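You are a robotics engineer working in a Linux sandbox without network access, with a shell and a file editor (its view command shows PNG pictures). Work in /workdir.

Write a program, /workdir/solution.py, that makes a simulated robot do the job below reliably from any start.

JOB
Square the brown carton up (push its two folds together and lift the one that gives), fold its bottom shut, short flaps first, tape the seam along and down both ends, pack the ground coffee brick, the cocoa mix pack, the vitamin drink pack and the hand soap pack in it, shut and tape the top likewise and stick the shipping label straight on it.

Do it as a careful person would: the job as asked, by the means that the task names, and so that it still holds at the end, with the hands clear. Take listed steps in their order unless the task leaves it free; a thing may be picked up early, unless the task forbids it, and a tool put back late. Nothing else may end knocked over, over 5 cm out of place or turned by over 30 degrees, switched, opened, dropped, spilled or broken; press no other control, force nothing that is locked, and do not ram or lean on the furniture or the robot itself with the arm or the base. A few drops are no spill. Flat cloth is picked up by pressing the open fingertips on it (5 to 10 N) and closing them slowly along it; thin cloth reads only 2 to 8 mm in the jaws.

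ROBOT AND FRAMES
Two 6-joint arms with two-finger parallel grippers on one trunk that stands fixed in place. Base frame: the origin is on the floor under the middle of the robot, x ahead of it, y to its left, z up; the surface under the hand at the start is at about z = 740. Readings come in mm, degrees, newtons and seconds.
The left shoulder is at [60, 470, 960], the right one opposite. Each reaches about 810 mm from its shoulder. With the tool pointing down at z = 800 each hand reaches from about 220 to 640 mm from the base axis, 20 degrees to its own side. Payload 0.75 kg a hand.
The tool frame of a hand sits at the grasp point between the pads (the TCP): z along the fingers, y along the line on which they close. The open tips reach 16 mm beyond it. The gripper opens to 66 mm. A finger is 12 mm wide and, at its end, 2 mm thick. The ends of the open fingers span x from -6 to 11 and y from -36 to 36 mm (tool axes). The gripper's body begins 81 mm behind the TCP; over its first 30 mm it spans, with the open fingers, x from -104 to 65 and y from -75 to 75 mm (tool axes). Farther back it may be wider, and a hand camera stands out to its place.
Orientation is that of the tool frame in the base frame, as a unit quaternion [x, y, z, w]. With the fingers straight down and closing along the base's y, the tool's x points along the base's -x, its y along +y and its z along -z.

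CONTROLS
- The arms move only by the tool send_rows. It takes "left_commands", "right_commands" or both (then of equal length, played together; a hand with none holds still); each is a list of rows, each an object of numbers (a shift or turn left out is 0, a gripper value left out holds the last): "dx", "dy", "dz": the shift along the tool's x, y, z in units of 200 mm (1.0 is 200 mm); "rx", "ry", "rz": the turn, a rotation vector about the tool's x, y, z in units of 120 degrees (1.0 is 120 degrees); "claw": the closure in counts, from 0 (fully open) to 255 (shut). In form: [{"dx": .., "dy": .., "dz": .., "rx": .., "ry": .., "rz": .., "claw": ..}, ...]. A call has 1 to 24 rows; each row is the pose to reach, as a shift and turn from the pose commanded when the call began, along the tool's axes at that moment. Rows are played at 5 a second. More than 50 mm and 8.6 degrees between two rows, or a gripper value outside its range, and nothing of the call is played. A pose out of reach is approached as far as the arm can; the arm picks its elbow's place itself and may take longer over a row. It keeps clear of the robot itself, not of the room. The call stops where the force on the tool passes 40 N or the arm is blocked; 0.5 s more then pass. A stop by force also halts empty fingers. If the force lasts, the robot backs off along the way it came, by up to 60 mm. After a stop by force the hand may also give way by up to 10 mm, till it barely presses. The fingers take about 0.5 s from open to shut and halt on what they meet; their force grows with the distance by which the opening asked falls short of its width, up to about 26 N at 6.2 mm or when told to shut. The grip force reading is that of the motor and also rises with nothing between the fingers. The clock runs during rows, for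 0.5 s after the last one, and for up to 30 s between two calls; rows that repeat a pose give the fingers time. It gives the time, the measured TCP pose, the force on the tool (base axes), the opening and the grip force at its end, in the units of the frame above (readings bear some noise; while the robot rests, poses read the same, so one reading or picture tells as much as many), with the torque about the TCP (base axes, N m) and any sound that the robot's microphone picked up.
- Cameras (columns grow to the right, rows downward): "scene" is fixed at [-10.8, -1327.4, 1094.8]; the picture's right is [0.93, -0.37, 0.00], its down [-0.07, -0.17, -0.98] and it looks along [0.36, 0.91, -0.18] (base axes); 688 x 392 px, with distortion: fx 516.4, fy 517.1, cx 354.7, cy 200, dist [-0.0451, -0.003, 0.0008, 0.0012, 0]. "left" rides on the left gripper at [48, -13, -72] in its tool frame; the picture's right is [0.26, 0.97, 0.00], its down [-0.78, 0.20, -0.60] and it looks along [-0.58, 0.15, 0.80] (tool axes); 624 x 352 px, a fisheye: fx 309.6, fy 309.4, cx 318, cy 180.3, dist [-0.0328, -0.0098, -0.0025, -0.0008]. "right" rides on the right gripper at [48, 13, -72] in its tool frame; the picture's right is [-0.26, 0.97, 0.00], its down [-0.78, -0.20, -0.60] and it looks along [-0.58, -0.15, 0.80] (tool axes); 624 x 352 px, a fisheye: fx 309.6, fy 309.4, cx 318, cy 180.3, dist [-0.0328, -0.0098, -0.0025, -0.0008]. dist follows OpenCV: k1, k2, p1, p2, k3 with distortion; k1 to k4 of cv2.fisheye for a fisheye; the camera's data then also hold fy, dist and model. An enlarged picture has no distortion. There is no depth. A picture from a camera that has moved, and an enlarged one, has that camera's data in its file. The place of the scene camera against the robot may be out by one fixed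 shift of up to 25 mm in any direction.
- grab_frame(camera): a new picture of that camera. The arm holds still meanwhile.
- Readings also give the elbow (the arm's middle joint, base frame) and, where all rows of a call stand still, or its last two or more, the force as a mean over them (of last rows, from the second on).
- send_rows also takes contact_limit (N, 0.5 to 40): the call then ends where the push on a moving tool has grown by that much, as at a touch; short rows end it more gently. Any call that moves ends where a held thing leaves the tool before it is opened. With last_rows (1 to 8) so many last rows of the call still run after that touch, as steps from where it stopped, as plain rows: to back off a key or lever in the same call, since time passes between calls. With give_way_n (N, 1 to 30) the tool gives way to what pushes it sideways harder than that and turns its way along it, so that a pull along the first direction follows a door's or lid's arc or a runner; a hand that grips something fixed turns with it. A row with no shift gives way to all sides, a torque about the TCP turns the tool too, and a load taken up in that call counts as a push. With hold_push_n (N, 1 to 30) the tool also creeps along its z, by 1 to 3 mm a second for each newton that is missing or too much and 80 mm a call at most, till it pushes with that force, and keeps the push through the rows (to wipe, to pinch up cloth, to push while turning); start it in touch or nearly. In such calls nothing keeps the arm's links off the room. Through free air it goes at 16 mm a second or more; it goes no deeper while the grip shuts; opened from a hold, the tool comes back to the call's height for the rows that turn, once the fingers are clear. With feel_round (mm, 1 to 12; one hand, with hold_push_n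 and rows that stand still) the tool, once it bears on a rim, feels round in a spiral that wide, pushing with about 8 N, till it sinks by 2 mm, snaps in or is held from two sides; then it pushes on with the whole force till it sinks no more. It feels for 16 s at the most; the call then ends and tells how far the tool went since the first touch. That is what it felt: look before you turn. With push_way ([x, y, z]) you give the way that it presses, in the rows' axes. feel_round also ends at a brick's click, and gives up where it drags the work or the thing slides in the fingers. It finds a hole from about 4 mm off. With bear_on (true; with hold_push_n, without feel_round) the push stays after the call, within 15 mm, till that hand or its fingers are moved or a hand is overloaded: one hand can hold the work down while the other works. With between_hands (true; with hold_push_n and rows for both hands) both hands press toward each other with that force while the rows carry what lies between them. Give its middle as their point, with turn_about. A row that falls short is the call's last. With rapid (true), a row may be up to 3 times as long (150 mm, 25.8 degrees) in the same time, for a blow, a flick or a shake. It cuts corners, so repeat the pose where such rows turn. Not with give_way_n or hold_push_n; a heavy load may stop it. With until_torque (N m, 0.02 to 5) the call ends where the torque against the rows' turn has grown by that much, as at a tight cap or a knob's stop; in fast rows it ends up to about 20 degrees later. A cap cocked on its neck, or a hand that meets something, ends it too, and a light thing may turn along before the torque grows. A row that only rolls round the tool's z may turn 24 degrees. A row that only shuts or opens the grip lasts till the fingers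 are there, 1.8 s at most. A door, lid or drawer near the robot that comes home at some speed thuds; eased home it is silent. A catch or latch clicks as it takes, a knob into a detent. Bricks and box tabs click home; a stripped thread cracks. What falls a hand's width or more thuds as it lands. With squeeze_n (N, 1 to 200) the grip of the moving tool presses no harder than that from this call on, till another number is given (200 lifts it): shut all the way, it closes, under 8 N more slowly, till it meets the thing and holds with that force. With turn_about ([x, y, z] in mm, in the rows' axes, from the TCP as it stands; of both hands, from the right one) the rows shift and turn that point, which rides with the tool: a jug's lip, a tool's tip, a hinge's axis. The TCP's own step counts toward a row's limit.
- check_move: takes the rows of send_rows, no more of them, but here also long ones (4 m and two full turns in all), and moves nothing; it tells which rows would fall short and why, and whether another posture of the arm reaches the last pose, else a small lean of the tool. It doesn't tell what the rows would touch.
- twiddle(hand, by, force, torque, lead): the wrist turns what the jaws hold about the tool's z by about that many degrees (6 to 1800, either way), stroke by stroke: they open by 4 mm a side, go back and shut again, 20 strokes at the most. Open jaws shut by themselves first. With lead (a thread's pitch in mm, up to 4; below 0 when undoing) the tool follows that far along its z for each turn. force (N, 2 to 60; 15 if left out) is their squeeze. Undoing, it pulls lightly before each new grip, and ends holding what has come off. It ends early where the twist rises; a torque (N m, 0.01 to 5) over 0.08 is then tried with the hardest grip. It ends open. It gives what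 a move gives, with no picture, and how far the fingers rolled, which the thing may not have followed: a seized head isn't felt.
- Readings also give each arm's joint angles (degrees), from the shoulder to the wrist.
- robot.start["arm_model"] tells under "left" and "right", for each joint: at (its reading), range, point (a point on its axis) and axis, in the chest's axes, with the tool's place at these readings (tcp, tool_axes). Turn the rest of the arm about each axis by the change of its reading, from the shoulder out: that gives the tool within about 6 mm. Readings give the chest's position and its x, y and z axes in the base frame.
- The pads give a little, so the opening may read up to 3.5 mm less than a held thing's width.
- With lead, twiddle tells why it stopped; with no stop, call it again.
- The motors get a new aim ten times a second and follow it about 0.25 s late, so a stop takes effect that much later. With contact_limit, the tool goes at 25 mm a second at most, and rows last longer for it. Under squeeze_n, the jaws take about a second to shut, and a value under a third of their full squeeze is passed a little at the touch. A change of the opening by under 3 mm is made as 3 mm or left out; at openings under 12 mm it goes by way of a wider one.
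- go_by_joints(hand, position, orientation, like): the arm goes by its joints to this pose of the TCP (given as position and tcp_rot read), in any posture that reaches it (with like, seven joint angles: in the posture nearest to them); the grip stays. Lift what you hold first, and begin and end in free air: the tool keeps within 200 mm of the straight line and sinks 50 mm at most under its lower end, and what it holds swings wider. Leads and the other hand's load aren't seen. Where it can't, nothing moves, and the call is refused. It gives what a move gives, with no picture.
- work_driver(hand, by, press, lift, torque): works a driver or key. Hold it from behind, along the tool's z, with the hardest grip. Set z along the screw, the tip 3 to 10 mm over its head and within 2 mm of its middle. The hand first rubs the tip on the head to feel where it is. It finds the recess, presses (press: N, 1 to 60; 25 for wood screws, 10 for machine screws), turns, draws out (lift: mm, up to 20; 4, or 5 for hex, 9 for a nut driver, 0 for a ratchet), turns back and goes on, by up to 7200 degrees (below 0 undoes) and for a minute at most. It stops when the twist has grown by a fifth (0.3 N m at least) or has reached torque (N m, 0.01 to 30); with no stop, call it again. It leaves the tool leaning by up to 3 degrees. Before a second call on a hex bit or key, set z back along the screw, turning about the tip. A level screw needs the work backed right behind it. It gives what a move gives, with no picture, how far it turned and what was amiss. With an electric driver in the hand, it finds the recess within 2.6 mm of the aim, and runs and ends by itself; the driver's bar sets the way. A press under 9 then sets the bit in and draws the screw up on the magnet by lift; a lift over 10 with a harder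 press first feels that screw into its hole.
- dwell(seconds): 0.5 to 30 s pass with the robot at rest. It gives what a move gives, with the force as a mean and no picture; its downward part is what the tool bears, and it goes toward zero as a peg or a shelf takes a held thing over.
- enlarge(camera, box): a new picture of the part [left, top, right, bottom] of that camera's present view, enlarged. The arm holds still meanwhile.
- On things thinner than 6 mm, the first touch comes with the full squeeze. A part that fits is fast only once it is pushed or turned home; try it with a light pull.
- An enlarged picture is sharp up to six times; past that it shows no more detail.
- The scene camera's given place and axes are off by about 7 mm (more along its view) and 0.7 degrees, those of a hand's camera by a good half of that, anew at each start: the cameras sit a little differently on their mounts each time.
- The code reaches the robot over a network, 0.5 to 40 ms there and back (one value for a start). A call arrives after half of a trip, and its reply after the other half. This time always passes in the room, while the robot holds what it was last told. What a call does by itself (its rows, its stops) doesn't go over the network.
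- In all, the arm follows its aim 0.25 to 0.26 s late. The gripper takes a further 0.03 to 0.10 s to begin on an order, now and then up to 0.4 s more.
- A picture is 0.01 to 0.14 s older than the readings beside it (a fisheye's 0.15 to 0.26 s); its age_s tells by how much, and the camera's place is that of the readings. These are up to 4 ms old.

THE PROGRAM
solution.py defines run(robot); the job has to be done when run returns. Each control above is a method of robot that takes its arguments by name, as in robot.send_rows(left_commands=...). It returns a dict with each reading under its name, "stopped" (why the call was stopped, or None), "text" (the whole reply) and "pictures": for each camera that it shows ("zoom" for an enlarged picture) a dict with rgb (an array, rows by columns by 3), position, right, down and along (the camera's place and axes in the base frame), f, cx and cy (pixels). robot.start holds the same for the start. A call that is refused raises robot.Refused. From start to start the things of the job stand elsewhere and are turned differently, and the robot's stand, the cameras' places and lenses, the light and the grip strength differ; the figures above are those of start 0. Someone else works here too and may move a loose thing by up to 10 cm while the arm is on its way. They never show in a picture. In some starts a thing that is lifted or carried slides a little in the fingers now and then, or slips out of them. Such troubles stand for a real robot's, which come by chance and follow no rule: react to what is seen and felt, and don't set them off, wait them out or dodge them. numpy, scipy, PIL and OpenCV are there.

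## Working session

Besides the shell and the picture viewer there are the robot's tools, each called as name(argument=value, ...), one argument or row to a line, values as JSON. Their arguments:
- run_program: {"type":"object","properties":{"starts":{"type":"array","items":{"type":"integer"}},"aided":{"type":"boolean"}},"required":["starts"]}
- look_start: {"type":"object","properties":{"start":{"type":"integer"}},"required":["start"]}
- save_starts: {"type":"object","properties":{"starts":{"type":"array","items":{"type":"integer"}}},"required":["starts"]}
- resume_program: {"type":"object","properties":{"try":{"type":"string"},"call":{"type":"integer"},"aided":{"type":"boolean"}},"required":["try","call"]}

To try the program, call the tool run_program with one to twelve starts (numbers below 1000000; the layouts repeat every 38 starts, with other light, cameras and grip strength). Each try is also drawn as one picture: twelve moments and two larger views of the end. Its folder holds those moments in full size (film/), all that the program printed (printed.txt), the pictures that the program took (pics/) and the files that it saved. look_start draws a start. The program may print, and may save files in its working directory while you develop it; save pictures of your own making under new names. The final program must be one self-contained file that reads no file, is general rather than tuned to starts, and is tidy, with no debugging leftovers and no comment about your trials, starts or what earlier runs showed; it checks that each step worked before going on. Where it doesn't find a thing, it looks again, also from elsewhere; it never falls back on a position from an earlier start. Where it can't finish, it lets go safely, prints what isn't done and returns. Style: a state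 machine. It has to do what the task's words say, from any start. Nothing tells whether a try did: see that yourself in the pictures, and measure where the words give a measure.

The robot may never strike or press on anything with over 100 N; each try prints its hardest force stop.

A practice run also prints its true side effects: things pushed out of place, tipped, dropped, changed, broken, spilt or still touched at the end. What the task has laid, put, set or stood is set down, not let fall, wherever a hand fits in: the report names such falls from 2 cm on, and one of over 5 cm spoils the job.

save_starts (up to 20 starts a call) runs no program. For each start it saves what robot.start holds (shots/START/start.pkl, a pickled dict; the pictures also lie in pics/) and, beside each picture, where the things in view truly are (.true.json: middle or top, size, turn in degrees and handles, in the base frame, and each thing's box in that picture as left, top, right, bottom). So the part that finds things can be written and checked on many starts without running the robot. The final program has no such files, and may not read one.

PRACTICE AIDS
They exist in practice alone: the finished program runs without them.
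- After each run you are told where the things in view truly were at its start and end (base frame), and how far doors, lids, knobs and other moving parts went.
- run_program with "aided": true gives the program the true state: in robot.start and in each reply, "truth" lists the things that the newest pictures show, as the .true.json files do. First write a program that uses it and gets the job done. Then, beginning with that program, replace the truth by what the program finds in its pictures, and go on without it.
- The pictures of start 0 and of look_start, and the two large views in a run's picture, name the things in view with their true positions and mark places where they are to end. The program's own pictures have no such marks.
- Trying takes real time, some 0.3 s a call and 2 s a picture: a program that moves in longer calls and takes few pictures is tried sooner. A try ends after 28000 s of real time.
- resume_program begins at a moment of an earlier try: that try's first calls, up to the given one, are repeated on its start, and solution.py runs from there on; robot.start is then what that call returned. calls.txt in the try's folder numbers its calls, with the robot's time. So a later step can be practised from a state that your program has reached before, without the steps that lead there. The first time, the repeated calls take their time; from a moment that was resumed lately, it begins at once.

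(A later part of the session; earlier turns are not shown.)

```bash
cd /workdir; cat src/d_*.py src/e_*.py
```

```text
# ---------------------------------------------------------------------------------------------
# Measuring in pictures
# ---------------------------------------------------------------------------------------------

def above(value, limit, softness):
    return np.clip(0.5 + (value - limit) / softness, 0, 1)


def chroma(rgb):
    logs = np.log(rgb + 4)
    return logs[..., 0] - logs[..., 1], logs[..., 1] - logs[..., 2]


def card_chroma(views):
    """The carton's colour as one camera shows it: the densest bright tan in its pictures."""
    rgb = np.concatenate([view.rgb for view in views])
    a, b = chroma(rgb)
    bright = (rgb[..., 0] > 110) & (rgb[..., 0] < 248)
    counts, a_bins, b_bins = np.histogram2d(a[bright], b[bright], (70, 90), ((0.05, 0.4), (0.15, 0.6)),
                                            weights=rgb[..., 1][bright] ** 2)
    i, j = np.unravel_index(cv2.GaussianBlur(counts, (0, 0), 1.5).argmax(), counts.shape)
    return a_bins[i] + 0.0025, b_bins[j] + 0.0025


def tint_map(rgb, card, tint):
    """How much each pixel has the named colour, 0 to 1. Colours are told relative to the carton's."""
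    a, b = chroma(rgb)
    burnt = rgb.min(2) > 235
    a, b, light = np.where(burnt, -0.21, a - card[0]), np.where(burnt, -0.31, b - card[1]), rgb.max(2)
    redness = a - 0.75 * b
    tests = {
        "card": lambda: (above(0.06, redness, 0.04), above(b, -0.11, 0.05), above(0.2, b, 0.1), above(a, -0.26, 0.1)),
        "wood": lambda: (above(redness, 0.06, 0.04), above(0.32, redness, 0.1), above(0.22, b, 0.1), above(b, -0.3, 0.1)),
        "yellow": lambda: (above(-0.15, redness, 0.06), above(b, 0.1, 0.1), above(0.2 * b - 0.05, a, 0.05), above(a, -0.35, 0.08)),
        "orange": lambda: (above(b, 0.11, 0.06), above(a, 0.2 * b - 0.05, 0.05), above(b + 0.15, a, 0.1)),
        "purple": lambda: (above(-0.5, b, 0.15), above(redness, 0.33, 0.1)),
        "green": lambda: (above(-0.36, a, 0.15), above(b, -0.3, 0.1)),
        "red": lambda: (above(redness, 0.5, 0.2), above(0.25, b, 0.1), above(b, -0.5, 0.1)),
        "white": lambda: (above(-0.19, b, 0.06), above(-0.12, a, 0.06), above(a, -0.36, 0.06), above(light, 160, 40)),
    }[tint]()
    result = np.prod(tests + (above(light, 30, 20),), axis=0).astype(np.float32)
    return result if tint in ("card", "wood", "red") else without_lettering(result)


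def without_lettering(shares):
    """Fills each patch of a tint up to its convex hull."""
    mask = cv2.morphologyEx((shares > 0.5).astype(np.uint8), cv2.MORPH_OPEN, np.ones((3, 3)))
    mask = cv2.morphologyEx(mask, cv2.MORPH_CLOSE, cv2.getStructuringElement(cv2.MORPH_ELLIPSE, (9, 9)))
    filled = np.zeros_like(shares)
    for patch in cv2.findContours(mask, cv2.RETR_EXTERNAL, cv2.CHAIN_APPROX_SIMPLE)[0]:
        cv2.fillConvexPoly(filled, cv2.convexHull(patch), 1)
    return np.maximum(shares, cv2.erode(filled, np.ones((3, 3))))


def sample(image, pixels):
    """The image's values at the pixels (columns, rows); zero outside of it."""
    shape, count = pixels.shape[:-1], pixels.size // 2
    grid = np.zeros((-(-max(count, 1) // 1000) * 1000, 2), np.float32)
    grid[:count] = np.clip(pixels.reshape(-1, 2), -9, 9999)
    values = cv2.remap(image, grid.reshape(-1, 1000, 2), None, cv2.INTER_LINEAR)
    return values.reshape(-1, *image.shape[2:])[:count].reshape(shape + image.shape[2:])


class View:
    """A picture of a hand's camera, with where the arms stood for it."""

    def __init__(self, picture, rig, side):
        self.arm, self.q = rig[side], rig[side].q.copy()
        self.rgb = cv2.GaussianBlur(picture["rgb"].astype(np.float32), (0, 0), 0.7)
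        self.focus, self.middle = vec(picture["f"], picture["fy"]), vec(picture["cx"], picture["cy"])
        self.distortion = np.r_[picture["dist"][::-1], 1]
        self.jitter = np.zeros(6)
        self.tints = {}
        self.free = self.free_pixels(rig)

    def camera(self, errors=None, jitter=None):
        jitter = self.jitter if jitter is None else jitter
        errors = self.arm.errors if errors is None else errors
        return camera_pose(self.arm.side, self.q, errors) @ pose(jitter[:3], turn_matrix(jitter[3:]))

    def eye(self):
        return self.camera()[:3, 3]

    def project(self, points, camera=None):
        camera = self.camera() if camera is None else camera
        local = (points - camera[:3, 3]) @ camera[:3, :3]
        radius = np.hypot(local[..., 0], local[..., 1]) + 1e-9
        angle = np.minimum(np.arctan2(radius, local[..., 2]), 1.4)
        return self.middle + self.focus * local[..., :2] * (angle * np.polyval(self.distortion, angle**2) / radius)[..., None]

    def rays(self, pixels):
        flat = (pixels - self.middle) / self.focus
        radius = np.linalg.norm(flat, axis=-1) + 1e-9
        angle = np.minimum(radius, 1.2)
        for _ in range(8):
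            angle = np.minimum(radius / np.polyval(self.distortion, angle**2), 1.4)
        local = np.concatenate([flat * (np.sin(angle) / radius)[..., None], np.cos(angle)[..., None]], -1)
        return local @ self.camera()[:3, :3].T

    def free_pixels(self, rig):
        """1 where the picture shows neither the robot nor the lens's rim."""
        height, width = self.rgb.shape[:2]
        grid = np.stack(np.meshgrid(np.arange(2, width, 4), np.arange(2, height, 4)), -1).astype(float)
        opening = max(self.arm.width, 0)
        screens = finger_boxes(self.arm.tool(), opening, 2) + rig[other(self.arm.side)].boxes()
        covered = hidden(self.eye(), self.eye() + 500 * self.rays(grid).reshape(-1, 3), screens).reshape(grid.shape[:2])
        covered |= np.linalg.norm(grid - self.middle, axis=-1) > 303
        covered = cv2.dilate(covered.astype(np.uint8), np.ones((3, 3)))
        return cv2.resize(1 - covered, (width, height), interpolation=cv2.INTER_NEAREST).astype(np.float32)

    def tint(self, name):
        if name not in self.tints:
            self.tints[name] = tint_map(self.rgb, self.arm.card, name)
        return self.tints[name]

    def sees(self, points, screens=()):
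        return (sample(self.free, self.project(points)) > 0.99) & ~hidden(self.eye(), points, screens)


def contour(piece, eye, spacing):
    """Points on a part's outline as the eye sees it, with the outline's direction, in the part's frame."""
    half, local = piece.half, at(inv(piece.place), eye)
    if piece.kind == "disc":
        angles = np.linspace(0, 2 * np.pi, max(12, int(2 * np.pi * half[0] / spacing)), endpoint=False)
        ring = np.column_stack([np.cos(angles), np.sin(angles), 0 * angles])
        return ring * half[0] + Z * half[2] * np.sign(local[2]), np.cross(Z, ring)
    points, ways, thin = [], [], int(np.argmin(half))
    for k in range(3):
        i, j = (k + 1) % 3, (k + 2) % 3
        count = max(1, round(2 * half[k] / spacing))
        for si, sj in ((1, 1), (1, -1), (-1, 1), (-1, -1)):
            if piece.kind == "solid":
                shown = (si * local[i] > half[i]) != (sj * local[j] > half[j])
            else:
                shown = k != thin and (si if thin == i else sj) * local[thin] > 0
            if shown:
                edge = np.zeros((count, 3))
                edge[:, i], edge[:, j] = si * half[i], sj * half[j]
                edge[:, k] = ((np.arange(count) + 0.5) / count * 2 - 1) * half[k]
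                points.append(edge)
                ways.append(np.tile(np.eye(3)[k], (count, 1)))
    return (np.concatenate(points), np.concatenate(ways)) if points else (np.zeros((0, 3)), np.zeros((0, 3)))


class Outline:
    """The visible outline of one thing in one view, as points that are tied to its parts."""

    def __init__(self, view, thing, screens, spacing=9):
        self.view, self.thing = view, thing
        camera, parts = view.camera(), thing.parts(thing.values)
        eye = camera[:3, 3]
        found = [(i, *contour(p, eye, max(3, spacing * norm(p.place[:3, 3] - eye) / 310)))
                 for i, p in enumerate(parts) if p.kind]
        self.owner = np.concatenate([np.full(len(points), i) for i, points, _ in found])
        self.local = np.concatenate([points for _, points, _ in found])
        places = np.array([p.place for p in parts])[self.owner]
        points = self.points(parts)
        ways = np.einsum("nij,nj->ni", places[:, :3, :3], np.concatenate([ways for _, _, ways in found]))
        outward = np.cross(ways, points - eye)
        outward /= np.linalg.norm(outward, axis=1, keepdims=True) + 1e-9
        outward *= np.where(((points - places[:, :3, 3]) * outward).sum(1) < 0, -1, 1)[:, None]
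        own = [(p.place, p.half) for p in parts if p.kind != "disc"]
        keep = view.sees(points + 0.7 * outward, own + list(screens)) & (np.linalg.norm(points - eye, axis=1) < 650)
        self.owner, self.local, self.outward = self.owner[keep], self.local[keep], outward[keep]
        points, ways = points[keep], ways[keep]
        tinted = [(p.place, p.half) for p in parts if p.kind]
        self.outer = ~hidden(eye, eye + 9 * (points + 5 * self.outward - eye), tinted)
        self.pixels = view.project(points, camera)
        along = view.project(points + ways, camera) - self.pixels
        along /= np.linalg.norm(along, axis=1, keepdims=True) + 1e-9
        self.normals = np.column_stack([-along[:, 1], along[:, 0]])
        flip = ((view.project(points + self.outward, camera) - self.pixels) * self.normals).sum(1) < 0
        self.normals[flip] *= -1

    def points(self, parts):
        places = np.array([p.place for p in parts])[self.owner]
        return np.einsum("nij,nj->ni", places[:, :3, :3], self.local) + places[:, :3, 3]

    def edges(self, radius, plain):
        """For each point, how far outward the picture's edge lies (pixels), and whether one was found.

        An edge is a change of colour where the thing's tint ends; plain is the weight of other changes.
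        """
        step = 0.5 if radius < 8 else 1.0
        side = round(3 / step)
        offsets = step * np.arange(-round(radius / step) - side, round(radius / step) + side + 1)
        grid = self.pixels[:, None] + offsets[:, None] * self.normals[:, None]
        along = (self.normals[:, ::-1] * (1, -1))[:, None]
        colours = sum(sample(self.view.rgb, grid + k * along) for k in (-1.5, 0, 1.5)) / 3
        tints = np.cumsum(sample(self.view.tint(self.thing.tint), grid), 1)
        free = sample(self.view.free, grid) > 0.99
        count = len(offsets) - 2 * side

        def moved(array, by):
            return array[:, side + by:side + by + count]

        near = max(1, round(0.5 / step))
        change = np.linalg.norm(moved(colours, near) - moved(colours, -near), axis=2) / (2 * near * step)
        change /= moved(colours, 0).mean(2) + 30
        ending = (moved(tints, -1) - moved(tints, -side) - moved(tints, side - 1) + moved(tints, 0)) / (side - 1)
        window = 1 - 0.5 * (offsets[side:-side] / radius) ** 2
        score = np.sqrt(change) * (plain + np.maximum(ending, 0)) * window * (moved(free, -side) & moved(free, side))
        rows, best = np.arange(len(score)), score.argmax(1)
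        found = (score[rows, best] > 0.05) & (change[rows, best] > 0.025) & (best > 0) & (best < count - 1)
        for _ in range(2):
            best = np.clip(best, 1, count - 2)
            best = best - 1 + np.column_stack([change[rows, best + k] for k in (-1, 0, 1)]).argmax(1)
        best = np.clip(best, 1, count - 2)
        a, b, c = (change[rows, best + k] for k in (-1, 0, 1))
        return offsets[side + best] + step * np.clip(0.5 * (a - c) / np.minimum(a - 2 * b + c, -1e-9), -1, 1), found


ERROR_DOUBT = np.r_[[2.5] * 6, [15] * 3, [3.5] * 3, [0.45] * 3]
JITTER_DOUBT = vec(0.4, 0.4, 0.4, 0.08, 0.08, 0.08)


def fit(views, things, radii, screens=(), calibrate=False, plain=0.0):
    """Moves the things, and with calibrate the arms' errors too, till their outlines lie on the pictures' edges.

    Returns, for each thing, how many points of its silhouette lie on an edge and how many are in view.
    """
    arms = list(dict.fromkeys(view.arm for view in views)) if calibrate else []
    blocks = [(thing, "values", thing.values.copy(), thing.doubt()) for thing in things]
    blocks += [(arm, "errors", np.zeros(15), ERROR_DOUBT) for arm in arms]
    blocks += [(view, "jitter", np.zeros(6), JITTER_DOUBT) for view in views]
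    ends = np.cumsum([len(block[2]) for block in blocks])
    columns = {block[0]: np.arange(end - len(block[2]), end) for block, end in zip(blocks, ends)}
    expected, doubt = (np.concatenate([block[i] for block in blocks]) for i in (2, 3))
    support = {}
    for radius in radii:
        now = np.concatenate([getattr(owner, name) for owner, name, _, _ in blocks])
        variants = {thing: [thing.parts(thing.values + 0.02 * e) for e in np.vstack([0 * thing.values, np.eye(len(thing.values))])]
                    for thing in things}
        slopes, misses, support = [], [], {thing: np.zeros(2, int) for thing in things}
        for view in views:
            camera = view.camera()
            cameras = [(columns[view][i], view.camera(jitter=view.jitter + 0.02 * e)) for i, e in enumerate(np.eye(6))]
            if calibrate:
                cameras += [(columns[view.arm][i], view.camera(view.arm.errors + 0.02 * e)) for i, e in enumerate(np.eye(15))]
            for thing in things:
                others = [(p.place, p.half) for o in things if o is not thing for p in variants[o][0]]
                outline = Outline(view, thing, others + list(screens))
                if len(outline.pixels) < 4:
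                    continue
                offsets, found = outline.edges(radius, plain)
                support[thing] += (outline.outer & found & (np.abs(offsets) < 1.5)).sum(), outline.outer.sum()
                points = outline.points(variants[thing][0])
                moves = [(column, view.project(points, moved)) for column, moved in cameras]
                moves += [(column, view.project(outline.points(parts), camera))
                          for column, parts in zip(columns[thing], variants[thing][1:])]
                slope = np.zeros((len(points), len(now)))
                for column, pixels in moves:
                    slope[:, column] = ((pixels - outline.pixels) * outline.normals).sum(1) / 0.02
                slopes.append(slope[found] * doubt)
                misses.append(offsets[found])
        if not slopes:
            break
        A, b, noise = np.concatenate(slopes), np.concatenate(misses), max(0.7, radius / 4)
        back = (expected - now) / np.maximum(doubt, 1e-9)
        change, weights = np.zeros(len(now)), np.ones(len(b))
        for widen in (3, 2, 1, 1, 1):
            weights = 1 / (1 + ((b - A @ change) / (noise * widen)) ** 2) / (2 * noise) ** 2
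            change = np.linalg.solve(A.T @ (A * weights[:, None]) + np.eye(len(now)), A.T @ (weights * b) + back)
        for owner, name, _, _ in blocks:
            setattr(owner, name, (now + change * doubt)[columns[owner]])
    return support


Area = namedtuple("Area", "x y step")
WHOLE_TABLE = Area(np.arange(120, 860, 4.0), np.arange(-900, 760, 4.0), 4.0)


def area_round(place, radius, step=3.0):
    return Area(*(np.arange(middle - radius, middle + radius, step) for middle in place[:2]), step)


def cells_of(area, height):
    return np.stack(np.meshgrid(area.x, area.y, [height], indexing="ij"), -1)[:, :, 0]


def top_view(views, tint, height, area, screens=()):
    """A map of the level plane at this height: how much each cell has the tint, and by how many views it is seen."""
    points = cells_of(area, height).reshape(-1, 3)
    total, count = np.zeros((2, len(points)))
    for view in views:
        near = np.flatnonzero(np.linalg.norm(points - view.eye(), axis=1) < 2.6 * (view.eye()[2] - height))
        near = near[view.sees(points[near], screens)]
        total[near] += sample(view.tint(tint), view.project(points[near]))
        count[near] += 1
    return (total / np.maximum(count, 1)).reshape(len(area.x), -1), count.reshape(len(area.x), -1)


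def find(thing, views, area, taken=()):
    """Puts the thing where its footprint best matches the views from above. Returns the match, up to 1.

    Its middle is not looked for in the boxes that are taken.
    """
    shares, count = top_view(views, thing.tint, thing.top, area)
    shares *= np.minimum(count, 2) / min(2, len(views))
    allowed = np.all([distances(cells_of(area, TABLE + 10), *b) > 0 for b in taken], 0)
    tinted = [p for p in thing.parts(np.r_[0, 0, 0, thing.values[3:]]) if p.kind]
    corners = skin([(p.place, p.half) for p in tinted], 500)
    middle = np.r_[(corners.min(0) + corners.max(0))[:2] / 2, 0]
    cells = int(np.linalg.norm((corners - middle)[:, :2], axis=1).max() / area.step) + 6
    grid = cells_of(Area(*[np.arange(-cells, cells + 1) * area.step] * 2, area.step), 0)
    best = -1
    for yaw in range(0, thing.period, 5):
        inside = np.zeros(grid.shape[:2], np.uint8)
        for p in tinted:
            local = (grid @ rot(Z, yaw) + middle + p.place[2, 3] * Z - p.place[:3, 3]) @ p.place[:3, :3]
            inside |= np.hypot(local[..., 0], local[..., 1]) < p.half[0] if p.kind == "disc" else \
                (np.abs(local) < p.half + 1).all(-1)
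        ring = cv2.dilate(inside, np.ones((9, 9))) - inside
        match = cv2.filter2D(shares, -1, inside / inside.sum() - 0.8 * ring / ring.sum(), borderType=cv2.BORDER_CONSTANT)
        match = np.where(allowed, match, -1)
        if match.max() > best:
            best = match.max()
            i, j = np.unravel_index(match.argmax(), match.shape)
            thing.values = np.r_[vec(area.x[i], area.y[j]) - (rot(Z, yaw) @ middle)[:2], yaw, thing.values[3:]]
    return best


def slit_darkness(carton, views):
    """How much darker a flat carton is where the slits between its upper flaps should be, than beside them."""
    along = Carton.WIDTH - Carton.LENGTH / 2 + np.arange(-12, 12.1, 1.0)
    across = np.r_[-118:-58:4, 60:120:4]
    points = at(carton.frame(), np.stack(np.meshgrid(along, across, [10], indexing="ij"), -1).reshape(-1, 3))
    dips = [0]
    for view in views:
        seen = view.sees(points).reshape(len(along), -1).all(0)
        if seen.sum() > 5:
            profile = sample(view.rgb, view.project(points)).mean(1).reshape(len(along), -1)[:, seen].mean(1)
            dips.append(1 - profile.min() / np.median(profile))
    return np.mean(dips)


def table_limits(views):
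    """The table's near and left edges, and boxes for the leaflet that stands at its back."""
    area = WHOLE_TABLE
    wood, count = top_view(views, "wood", TABLE, area)

    def edge(profile, places, low, high, otherwise):
        steps = np.convolve(profile, np.r_[[0.2] * 5, [-0.2] * 5], "same") * ((places > low) & (places < high))
        return places[steps.argmax()] if steps.max() > 0.25 else otherwise

    middle, beside = np.abs(area.y + 100) < 350, np.abs(area.x - 480) < 180
    near = edge(np.percentile(wood[:, middle], 60, axis=1), area.x, 150, 340, 200)
    left = edge(-np.percentile(wood[beside], 60, axis=0), area.y, 180, 700, 450)
    last = np.array([area.x[(column > 0.2) & (area.x < 830)].max(initial=0) for column in wood.T])
    blocked = (last > 520) & (last < 800) & (area.y > -700) & (area.y < left - 50) & (count[area.x < 830][-1] > 0)
    leaflet = [box(pose((last[band][blocked[band]].min(), area.y[band].mean(), TABLE), rot(Y, 25)), (0, 150), span(100), (0, 330))
               for band in np.array_split(np.arange(len(last)), len(last) // 20) if blocked[band].sum() > 4]
    return near, left, leaflet


# ---------------------------------------------------------------------------------------------
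# The poses of the hands for each piece of work
# ---------------------------------------------------------------------------------------------

END = vec(0, 0, 16)         # the end of the shut fingers, in the tool's frame
EDGE = vec(8.5, 0, 16)      # its edge on the camera's side


def toward_shoulder(side, point):
    return unit((SHOULDER[side] - point) * (1, 1, 0))


def pack_grip(pack, flip, lean, offset):
    """A hand's pose on a pack, in the pack's frame. With a lean above zero the housing hangs low."""
    return pose(R=rot(Z, flip)) @ pose((offset, 0, pack.size[2] - 3), leant(-X, lean, X))


def top_press(side, point, lean, azimuth=0):
    """The shut fingers press on a level face, leant toward their shoulder with the camera's side down."""
    home = rot(Z, azimuth) @ toward_shoulder(side, point)
    return placed(point, leant(home, lean, home), EDGE)


def drag_ways(side, points):
    return [[top_press(side, point, lean, azimuth) for point in points]
            for lean, azimuth in ((16, 0), (32, 0), (25, 40), (25, -40))]


def fixed_fold_stop(carton, wall, gap=0):
    """The left fingers at the fold that stays on the table; they lean out of the rising wall's way."""
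    lean, height = (np.interp(wall, (45, 62, 75, 90), values) for values in ((20, 27, 35, 44), (3, 5, 14, 28)))
    along = -Carton.LENGTH / 2 - gap + np.interp(wall, (62, 90), (0, -4))
    return carton.frame() @ placed(vec(along, 0, height), leant(-X, lean, X), EDGE)


def rising_fold_push(carton, wall, gap=0):
    """The right fingers in the fold that gives; toward the end they lean over it."""
    s, c = sincos(wall)
    point = vec(Carton.LENGTH / 2 + Carton.WIDTH * c + gap, 0,
                Carton.BOARD + Carton.WIDTH * s - np.interp(wall, (2, 25), (2.3, 3)))
    return carton.frame() @ placed(point, leant(X, np.interp(wall, (35, 62, 75, 90), (19, 3, -12, -22)), -X), EDGE)


def flap_pinch(carton, flap, angle, jaws, point, R):
    """A hand's pose on a flap at an angle, with the jaws set for a flap at another; point and R are in the flap's frame."""
    return pose(at(carton.flap(flap, angle), point), carton.flap(flap, jaws)[:3, :3] @ R)


def long_flap_pinch(carton, side, angle=None):
    """The hand pinches its long flap. It leans outward, to leave room for the other hand."""
    flap = Carton.LONG_FLAP[side]
    angle = carton.values[flap] if angle is None else angle
    return flap_pinch(carton, flap, angle, min(angle, -14), 58 * Z, leant(X, 20, X) if side == LEFT else leant(X, 5, -X))


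def short_flap_pinch(carton, flap, angle):
    left = X if flap == Carton.FAR else -X
    return flap_pinch(carton, flap, angle, max(angle, 8), 18 * left + 67 * Z, leant(-left, 16, -left))


def short_flap_press(carton, flap, angle, lean, opening):
    """The outer finger's pad lies on a short flap."""
    left = X if flap == Carton.FAR else -X
    fingertip = END + opening / 2 * Y * (-1 if flap == Carton.FAR else 1)
    place = at(carton.flap(flap, angle), 16 * left + 52 * Z)
    return placed(place, carton.flap(flap, lean)[:3, :3] @ leant(-left, 16, -left), fingertip)


def short_flaps_hold(carton):
    """The open left hand comes down on both short flaps: a fingertip on the far one, a finger's back on the near."""
    R = rot(X, -15) @ leant(-X, 30, -Y)
    fingertip = END + 34 * Y * np.sign(R[0, 1])
    return [carton.mouth() @ placed(vec(a, 36, z), R, fingertip) for a, z in ((58, 110), (58, 45), (54, 15), (47, -2))]


def long_flap_push(carton, side, angle):
    """The shut fingers push a long flap from outside."""
    R, along = (rot(Y, -15) @ leant(Y, 40, -Y), 45) if side == LEFT else (leant(-Y, 45, Y), 35)
    return placed(at(carton.flap(Carton.LONG_FLAP[side], angle), (along, -5, 58)), carton.mouth()[:3, :3] @ R, END)


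def seam_span(carton, height):
    """The open left hand has a fingertip on each long flap."""
    return carton.mouth() @ placed(vec(-62, 0, height), rot(Z, -20) @ leant(-X, 38, -X), END)


def side_hold(carton, height):
    """The left hand presses on its long flap, out of the tape gun's way."""
    return carton.mouth() @ placed(vec(20, 52, height), leant(Y, 40, -Y), END)


GUN_GRIP = pose((-182, 34, -10), leant(-X, 30, X))
TAPE_WAY = ((150, 40, 85), (145, -48, 85), (120, 30, 85), (0, 13, 77), (-130, 13, 66), (-125, -50, 36))


def gun_at(carton, along, height, tilt):
    """The gun's pose with its roller on the seam's line and its handle raised by tilt from the near side."""
    return carton.mouth() @ pose((along, 0, height), rot(Y, tilt) @ rot(X, 90))


def half_turn_way(carton, side):
    """An open hand's fingertips come to a long wall, roll the carton over close above the table, and leave.

    Only the pads hold by friction, so the fingers stay nearly level.
    """
    outward, above, below = SIGN[side] * Y, 67, 112

    def clamp(roll, lift, gap=0):
        s, c = sincos(roll)
        height = 114 * s + max(below * c, -above * c) + lift
        tip = outward * (Carton.WIDTH / 2 + Carton.BOARD + gap + 1.5 * abs(c))
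        axis = pose(height * Z, rot(Y, roll + (0 if side == LEFT else 20)))
        return carton.frame() @ axis @ placed(tip, leant(outward, 90 - 10 * c, Z), TIP)

    return [clamp(0, 30, 30), clamp(0, 0, 6), clamp(0, 0)] + [clamp(roll, 30) for roll in range(0, 181, 20)] + \
        [clamp(180, 2), clamp(180, 5, 15), clamp(180, 50, 45)]


def packing_way(carton, pack, grip):
    """The left hand's poses that bring a pack in over the left flap, and to its quarter of the floor.

    The hand leans toward the carton's middle, where there is room for it, and the pack with it.
    """
    end, row = pack.quarter
    turn = rot(Z, 0 if grip[0, 0] * end > 0 else 180)

    def hand(aside, height, roll):
        edge = vec(0, -row * pack.size[1] / 2, 0)
        place = vec(end * 50, aside, Carton.FLOOR + height) + edge
        return carton.frame() @ pose(place, rot(X, row * roll)) @ pose(-edge, turn) @ grip

    return [hand(20 + row * 15, 185, 6), hand(row * 18, 95, 12), hand(row * 36, 30, 18), hand(row * 38, 7, 18)]
```

```bash
cd /workdir; cat src/f_*.py src/g_*.py
```

```text
# ---------------------------------------------------------------------------------------------
# What the robot knows of its workplace, and how it looks about
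# ---------------------------------------------------------------------------------------------

# Joint angles (left, right) from which the hands' cameras look over the table, with well varied wrists.
SURVEY = (((14, 10, 110, 46, 37, 152), (49, 36, 64, 8, 73, 136)),
          ((52, 35, 67, -8, 71, 103), (-11, 9, 111, 36, 55, 132)),
          ((43, 41, 59, 29, 96, -8), (-38, 27, 99, 50, 107, 11)),
          ((2, -16, 147, 71, 57, -27), (42, 7, 109, 37, 50, 17)),
          ((74, 34, 81, -67, 93, -102), (47, 19, 104, -58, 92, -82)),
          ((65, 17, 97, -53, 23, -106), (37, -33, 160, -86, 37, -17)),
          ((17, 37, 65, 64, 102, 57), (36, 30, 73, 37, 82, 0)),
          ((15, 5, 85, 0, 85, 15), (-8, 0, 85, 0, 80, -8)))
FITS = 0.45     # the share of a silhouette that has to lie on edges
REST = vec(12, 0, 88, 0, 88, 12)
PLATFORM = 182, 835     # the front and top of what the arms are mounted on
FURNITURE = [box(np.eye(4), (-400, 1500), (-1500, 1500), (TABLE - 200, TABLE)),
             box(np.eye(4), (-400, PLATFORM[0]), (-700, 700), (775, PLATFORM[1]))]


class Workplace:
    """The things on the table, and the means to get about between them and to measure them."""

    def __init__(self, robot):
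        self.rig = Rig(robot)
        self.carton, self.gun, self.feeder = Carton(), Gun(), Feeder()
        self.packs = [Pack("ground coffee brick", "yellow", (100, 52, 40), (1, -1)),
                      Pack("cocoa mix pack", "purple", (95, 52, 36), (-1, 1)),
                      Pack("vitamin drink pack", "orange", (85, 45, 30), (1, 1)),
                      Pack("hand soap pack", "green", (70, 45, 30), (-1, -1))]
        self.near_edge = self.left_edge = None
        self.leaflet, self.seen = [], set()

    def things(self):
        return [self.carton, self.gun, self.feeder] + self.packs

    def obstacles(self, *ignored):
        carried = [arm.held.name for arm in self.rig.arms.values() if arm.held]
        return FURNITURE + self.leaflet + [b for thing in self.things() for b in thing.boxes()
                                           if thing in self.seen and thing not in ignored and thing.name not in carried]

    def approach(self, side, ways, opening=None, step=36):
        """Travels to the beginning of the handiest of some ways, and returns that way."""
        options = [(*found, way) for way in ways if (found := self.rig[side].posture_for(way))]
        trouble = Trouble(f"the {side} arm cannot reach {ways[0][-1][:3, 3].round() if ways else 'its work'}")
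        for _, q, way in sorted(options, key=lambda option: option[0])[:4]:
            try:
                self.rig.travel(side, q, self.obstacles(), opening, step)
                return way
            except Stopped:
                raise
            except Trouble as failure:
                trouble = failure
        raise trouble

    def rest(self, *sides):
        for side in sides:
            self.rig.travel(side, REST, self.obstacles())

    def gaze(self, side, points, offsets):
        """Brings a hand's camera to one of the offsets from some points, with as many of them in view as can be."""
        arm, mount = self.rig[side], nominal_mount(side)
        body, obstacles = skin(arm.body(OPEN), 40), self.obstacles() + self.rig[other(side)].boxes()
        fingers, options = finger_boxes(inv(mount), OPEN, 4), []
        for offset, roll, tilt in itertools.product(offsets, range(0, 360, 30), (-14, -4)):
            camera = pose(points.mean(0) + offset, aim(-offset, rot(Z, roll) @ X) @ rot(X, tilt))
            local, M = at(inv(camera), points), camera @ inv(mount)
            shown = (np.abs(np.arctan2(local[:, :2], local[:, 2:])) < (0.9, 0.55)).all(1) & ~hidden(0 * Z, local, fingers)
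            if reach(side, M) < 575 and clearance(at(M, body), obstacles, 30) > 25 and arm.posture_for([M]):
                options.append((shown.mean(), M))
        most = max((share for share, _ in options), default=0)
        self.approach(side, [[M] for share, M in options if share > most - 0.1], OPEN)

    def look(self, *sides):
        self.rig.call("dwell", seconds=0.5)
        return [View(self.rig.picture(side), self.rig, side) for side in sides]

    def measure(self, thing, views, radii=(12, 7, 4, 3), **options):
        """Fits a thing to the views. Returns the share of its silhouette that lies on their edges."""
        screens = [b for o in self.things() if o.name != thing.name and o in self.seen for b in o.boxes()]
        on_edges, in_view = fit(views, [thing], radii, screens, **options).get(thing, (0, 0))
        self.support = on_edges, in_view #DEV
        return on_edges / max(in_view, 25)

    def locate(self, thing, side):
        """Looks for a thing that lies on the table: where it was last seen, then from higher up and round about."""
        last, middle = thing.values.copy(), thing.middle()
        height = 300 if thing is self.carton else 220
        for aside, more in ((0 * X, 0), (0 * X, 110), (110 * Y, 60), (-110 * Y, 60), (-110 * X, 60), (110 * X, 60)):
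            target = middle + aside
            home = toward_shoulder(side, target)
            self.gaze(side, thing.landmarks() + aside, [(height + more) * unit(Z + slant * home) for slant in (0.15, 0.5, 0.9)])
            views = self.look(side)
            match = find(thing, views, area_round(target, 340 if thing is self.carton else 260), self.backdrop())
            if abs(wrap(thing.values[2] - last[2])) > 90 and thing.period == 180:
                thing.values = thing.reversed().values
            if match > 0.4 and self.measure(thing, views) > FITS:
                self.seen.add(thing)
                return
            thing.values = last.copy()
        raise Trouble(f"the {thing.name} is not to be seen")

    def inspect(self, side, guesses=()):
        """Measures the opened carton's place and folds. Guesses are other shapes that it may have."""
        carton, last = self.carton, self.carton.values.copy()
        home = toward_shoulder(side, carton.mouth()[:3, 3])
        for distance, slant in ((390, 0.7), (420, 0.45), (360, 1.2)):
            self.gaze(side, carton.landmarks(), [distance * unit(Z + slant * rot(Z, aside) @ home) for aside in (0, 25, -25)])
            views, twins = self.look(side), [carton.changed(last)] + [guess.changed(guess.values) for guess in guesses]
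            share, twin = max(((self.measure(twin, views, (30, 20, 12, 7, 4, 3), plain=0.15), twin) for twin in twins),
                              key=lambda result: result[0])
            if share > FITS:
                carton.values, carton.stance = twin.values, twin.stance
                return
        raise Trouble("the carton is not to be seen as it should be")

    def backdrop(self):
        return self.leaflet + [box(pose((740, 0, TABLE)), (0, 500), span(2000), span(100))]

    def survey(self):
        """Finds everything, and learns the errors of the arms and cameras from how the views agree."""
        rig, carton, views = self.rig, self.carton, []
        for postures in SURVEY:
            rig.swing({side: [vec(*q)] for side, q in zip(SIDES, postures)})
            views += self.look(*SIDES)
        for side in SIDES:
            rig[side].card = card_chroma([view for view in views if view.arm.side == side])
        if find(carton, views, WHOLE_TABLE) < 0.3:
            raise Trouble("the carton is not to be seen")
        fit(views, [carton], (40, 30, 20, 12, 7, 4), calibrate=True)
        carton.values = max((carton, carton.reversed()), key=lambda twin: slit_darkness(twin, views)).values
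        self.near_edge, self.left_edge, self.leaflet = table_limits(views)
        self.seen, taken = {carton}, self.backdrop()
        for thing in self.things()[1:]:
            if find(thing, views, WHOLE_TABLE, taken) > 0.25:
                self.seen.add(thing)
                taken += grown(thing.boxes(), 15)
        self.feeder.values[2] = wrap(self.feeder.values[2], 180)
        fit(views, [thing for thing in self.things() if thing in self.seen - {self.gun}], (12, 8, 5, 3, 3), calibrate=True)
        for thing in self.things():
            side = RIGHT if thing is self.gun else LEFT
            if thing not in self.seen:
                thing.values[:2] = SHOULDER[side][:2] + (400, -200 if side == LEFT else -100)
            if thing not in self.seen or thing is self.gun:
                self.locate(thing, side)


# ---------------------------------------------------------------------------------------------
# Where on the table each piece of work is done
# ---------------------------------------------------------------------------------------------

def squaring_ways(carton):
    return [(LEFT, fixed_fold_stop(carton, wall)) for wall in (2, 90)] + \
           [(RIGHT, rising_fold_push(carton, wall)) for wall in (2, 60, 100, 135)]


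def closing_ways(carton):
    ways = [(side, long_flap_pinch(carton, side, angle)) for side in SIDES for angle in (0, -75)]
    ways += [(RIGHT, short_flap_pinch(carton, flap, 8)) for flap in (Carton.FAR, Carton.NEAR)]
    ways += [(side, long_flap_push(carton, side, 90)) for side in SIDES]
    ways += [(LEFT, short_flaps_hold(carton)[-1]), (LEFT, seam_span(carton, 3)), (LEFT, side_hold(carton, 3))]
    return ways + [(RIGHT, gun_at(carton, *place) @ GUN_GRIP) for place in ((125, 13, 85), (-135, -50, 34))]


def footprint(carton, margin=0):
    """A box round a lying carton's outline or a standing carton's walls."""
    x = (-110, 260) if carton.lies() else span(228)
    y = span(254 if carton.lies() else 158)
    return box(carton.frame(), (x[0] - margin, x[1] + margin), (y[0] - margin, y[1] + margin), (0, 60))


class Planner(Workplace):
    """Chooses the spots for the work, and where the packs wait meanwhile."""

    def __init__(self, robot):
        super().__init__(robot)
        self.squaring_spot = self.closing_spot = self.packing_spot = None

    def fixtures(self):
        return FURNITURE[1:] + self.leaflet + self.feeder.boxes() + self.gun.boxes()

    def awkwardness(self, ways, shapes, room=30):
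        """By how many mm the hands have to stretch, and they or the carton's shapes come too near to what stands fast."""
        fixtures, hand = self.fixtures(), skin(hand_boxes(np.eye(4), SHUT), 60)
        stretch = sum(max(0, reach(side, M) - 545) for side, M in ways)
        cramp = sum(max(0, 20 - clearance(at(M, hand), fixtures, 20)) for _, M in ways)
        return stretch + 2 * cramp + 3 * sum(max(0, room - clearance(skin([shape], 30), fixtures, room)) for shape in shapes)

    def overhang(self, carton, margin):
        return max(0, self.near_edge + margin - skin([footprint(carton)], 500)[:, 0].min())

    def choose_spots(self):
        def best(preferred, xs, ys, yaws, cost):
            return min((vec(*spot) for spot in itertools.product(xs, ys, yaws)),
                       key=lambda spot: cost(spot) + 0.15 * norm((spot - preferred) * (1, 1, 3)))

        def for_squaring(spot):
            carton = self.carton.moved(spot, "flat")
            leaning = box(carton.frame(), (-190, -110), span(254), (45, 110))
            return self.awkwardness(squaring_ways(carton), [footprint(carton), leaning]) + self.overhang(carton, -50)

        def for_closing(spot):
            tall, low = (self.carton.moved(spot, stance, 90, [0] * 4) for stance in ("upturned", "upright"))
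            roller = box(low.frame(), (110, 160), span(60), (30, 100))
            clamps = [(side, half_turn_way(tall, side)[i]) for side in SIDES for i in (2, -3)]
            return self.awkwardness(closing_ways(tall) + closing_ways(low) + clamps, [footprint(low), roller]) / 2 + \
                3 * self.overhang(low, 5) + 2 * max(0, PLATFORM[0] + 75 - at(low.frame(), -114 * X)[0])

        def for_packing(spot):
            carton, pack = self.carton.moved(spot, "upright", 90, [0] * 4), self.packs[0]
            ways = [(LEFT, M) for M in packing_way(carton, pack, pack_grip(pack, 0, 15, 0))[1:]]
            ways += [(side, long_flap_pinch(carton, side, -75)) for side in SIDES]
            return self.awkwardness(ways, [footprint(carton)]) / 2 + 3 * self.overhang(carton, -25)

        self.packing_spot = best((335, -30, -25), range(315, 410, 15), range(-60, 60, 15), (-45, -32, -20), for_packing)
        self.squaring_spot = best((370, -125, -90), range(320, 410, 15), range(-155, -90, 15), (-100, -90, -80), for_squaring)
        self.closing_spot = best((375, -65, -18), range(330, 410, 15), range(-140, -40, 15), (-32, -25, -18, -11), for_closing)

    def slide_plan(self):
        """The places of the flat carton on its way to the squaring spot; it is turned where there is room for that."""
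        carton, goal = self.carton, self.carton.moved(self.squaring_spot)
        yaw, turn = carton.values[2], wrap(goal.values[2] - carton.values[2])
        if abs(turn) < 9:
            return [carton, carton.centred(goal.middle(), yaw)]

        def plan(middle):
            return [carton] + [carton.centred(middle, yaw + share * turn) for share in np.linspace(0, 1, 2 + int(abs(turn) / 15))]

        def cost(middle):
            presses = [(side, top_press(side, middle + SIGN[side] * 95 * Y, 32)) for side in SIDES]
            return self.awkwardness(presses, [footprint(stage) for stage in plan(middle)[1:]], 25) + \
                0.05 * norm(middle - goal.middle()) + max(0, self.near_edge + 90 - middle[0])

        return plan(min((vec(x, y, TABLE) for x in range(310, 450, 15) for y in range(-275, -150, 15)), key=cost)) + [goal]

    def work_zones(self):
        """Boxes in which no pack may lie."""
        stages = [stage.frame() for stage in self.slide_plan()]
        zones = [footprint(self.carton.moved((*M[:2, 3], yaw_of(M))), 22) for M in dense(stages, 50, 15)[1:]]
        M = flat_pose(*self.squaring_spot)
        zones += [box(M, (-185, -110), span(290), (0, 60)), box(M, (-300, -110), span(110), (0, 60))]
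        zones += [box(flat_pose(*self.closing_spot), span(110), (0, 255), (0, 60))]
        return zones + [footprint(self.carton.moved(spot, "upright"), 75) for spot in (self.closing_spot, self.packing_spot)]

    def gaps(self, pack, spots, *groups):
        """For each group of boxes, how far from them the pack would lie at each spot; last, how far within the table."""
        outline = skin(pack.boxes(vec(0, 0, 0)), 35)
        outline = outline[outline[:, 2] == outline[:, 2].max()]
        turned = {yaw: outline @ rot(Z, yaw).T for yaw in set(spots[:, 2])}
        points = np.array([turned[yaw] + (x, y, 0) for x, y, yaw in spots])
        edges = np.minimum(points[..., 0].min(1) - self.near_edge, self.left_edge - points[..., 1].max(1))
        return [np.min([distances(points, *b).min(1) for b in boxes], 0) for boxes in groups] + [edges]

    def neighbours(self, pack):
        return [b for thing in self.packs + [self.carton] if thing is not pack for b in thing.boxes()]

    def spot_costs(self, pack, spots):
        """How bad the spots are for a pack that the left hand is to take later."""
        neighbours, fixtures, edges = self.gaps(pack, spots, self.neighbours(pack), self.fixtures())
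        stretch = np.linalg.norm(spots[:, :2] - SHOULDER[LEFT][:2], axis=1)
        lacks = np.array([22 - edges, 26 - neighbours, 60 - fixtures, stretch - 520, 260 - stretch])
        return np.where((edges > 2) & (neighbours > 10), (4, 3, 2, 1, 1) @ np.maximum(lacks, 0), math.inf)

    def parking_places(self, pack):
        """Places (x, y, yaw) outside of the work zones, the best first."""
        spots = np.array(list(itertools.product(np.arange(self.near_edge + 35, 690, 15.0),
                                                np.arange(60, self.left_edge - 30, 15.0), range(0, 180, 30))))
        room = self.gaps(pack, spots, self.work_zones())[0]
        costs = self.spot_costs(pack, spots) - 0.3 * np.minimum(room, 110) + 20 * np.maximum(-room, 0)
        return [spots[i] for i in np.argsort(costs)[:25] if costs[i] < math.inf]

    def pose_cost(self, side, M, opening, *ignored):
        """How awkward it is for a hand to come down to this pose; infinite where it cannot."""
        found = self.rig[side].posture_for([backed(M, 50), M]) if reach(side, M) < 585 else None
        room = found and clearance(at(M, skin(hand_boxes(np.eye(4), opening), 12)), self.obstacles(*ignored)[1:], 25)
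        return found[0] + 4 * (25 - room) if found and room > 2 else math.inf

    def grip_cost(self, pack, spot, grip):
        return self.pose_cost(LEFT, pack.frame(spot) @ grip, pack.opening, pack)

    def next_to_park(self, waiting):
        """The pack, grip and place for the handiest move out of the work zones; None if there is none."""
        takes = [(self.grip_cost(pack, pack.values, grip) + abs(lean) + abs(offset), pack, grip)
                 for pack in waiting for flip in (0, 180) for lean in (0, 18, -18, 30, -35) for offset in (0, 14, -14)
                 for grip in [pack_grip(pack, flip, lean, offset)]]
        places = {}
        for cost, pack, grip in sorted(takes, key=lambda take: take[0])[:12]:
            if cost < math.inf:
                if pack not in places:
                    places[pack] = self.parking_places(pack)
                puts = [(self.grip_cost(pack, spot, grip) + 4 * rank, spot)
                        for rank, place in enumerate(places[pack]) for spot in (place, place + (0, 0, 180))]
                cost, spot = min(puts, key=lambda put: put[0], default=(math.inf, None))
                if cost < math.inf:
                    return pack, grip, spot
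        return None

    def packing_grip(self, pack):
        """The handiest grip on a pack of those with which the hand fits into the carton; None if there is none."""
        cost, grip = min(((self.grip_cost(pack, pack.values, grip) + 10 * rank, grip)
                          for rank, (lean, offset) in enumerate(((15, -4), (22, 4), (6, -16), (-3, -26)))
                          for grip in (pack_grip(pack, flip, lean, offset) for flip in (0, 180))), key=lambda take: take[0])
        return grip if cost < math.inf else None

    def nudge_plan(self, pack):
        """The hand and way that slide a pack, by its top, to where the left hand can take it better."""
        steps = np.array([length * rot(Z, angle)[:, 0] for angle in range(0, 360, 20) for length in (45, 80, 115, 150)])
        costs = self.spot_costs(pack, pack.values + steps) + 0.2 * np.linalg.norm(steps, axis=1)
        for share in (0.25, 0.5, 0.75):
            costs[self.gaps(pack, pack.values + share * steps, self.neighbours(pack) + self.fixtures())[0] < 6] = math.inf
        for i in np.argsort(costs)[:12]:
            point, options = at(pack.frame(), pack.size[2] * Z) - 8 * unit(steps[i]), []
            for side, lean, azimuth in itertools.product(SIDES, (15, 35), (0, -50, 50, -100, 100)):
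                M = top_press(side, point, lean, azimuth)
                way = [M, shift(M, steps[i])]
                options.append((sum(self.pose_cost(side, M, SHUT, pack) for M in way), side, way))
            cost, side, way = min(options, key=lambda option: option[0])
            if cost + costs[i] < math.inf:
                return side, way
        raise Trouble(f"no hand can get at the {pack.name}")
```

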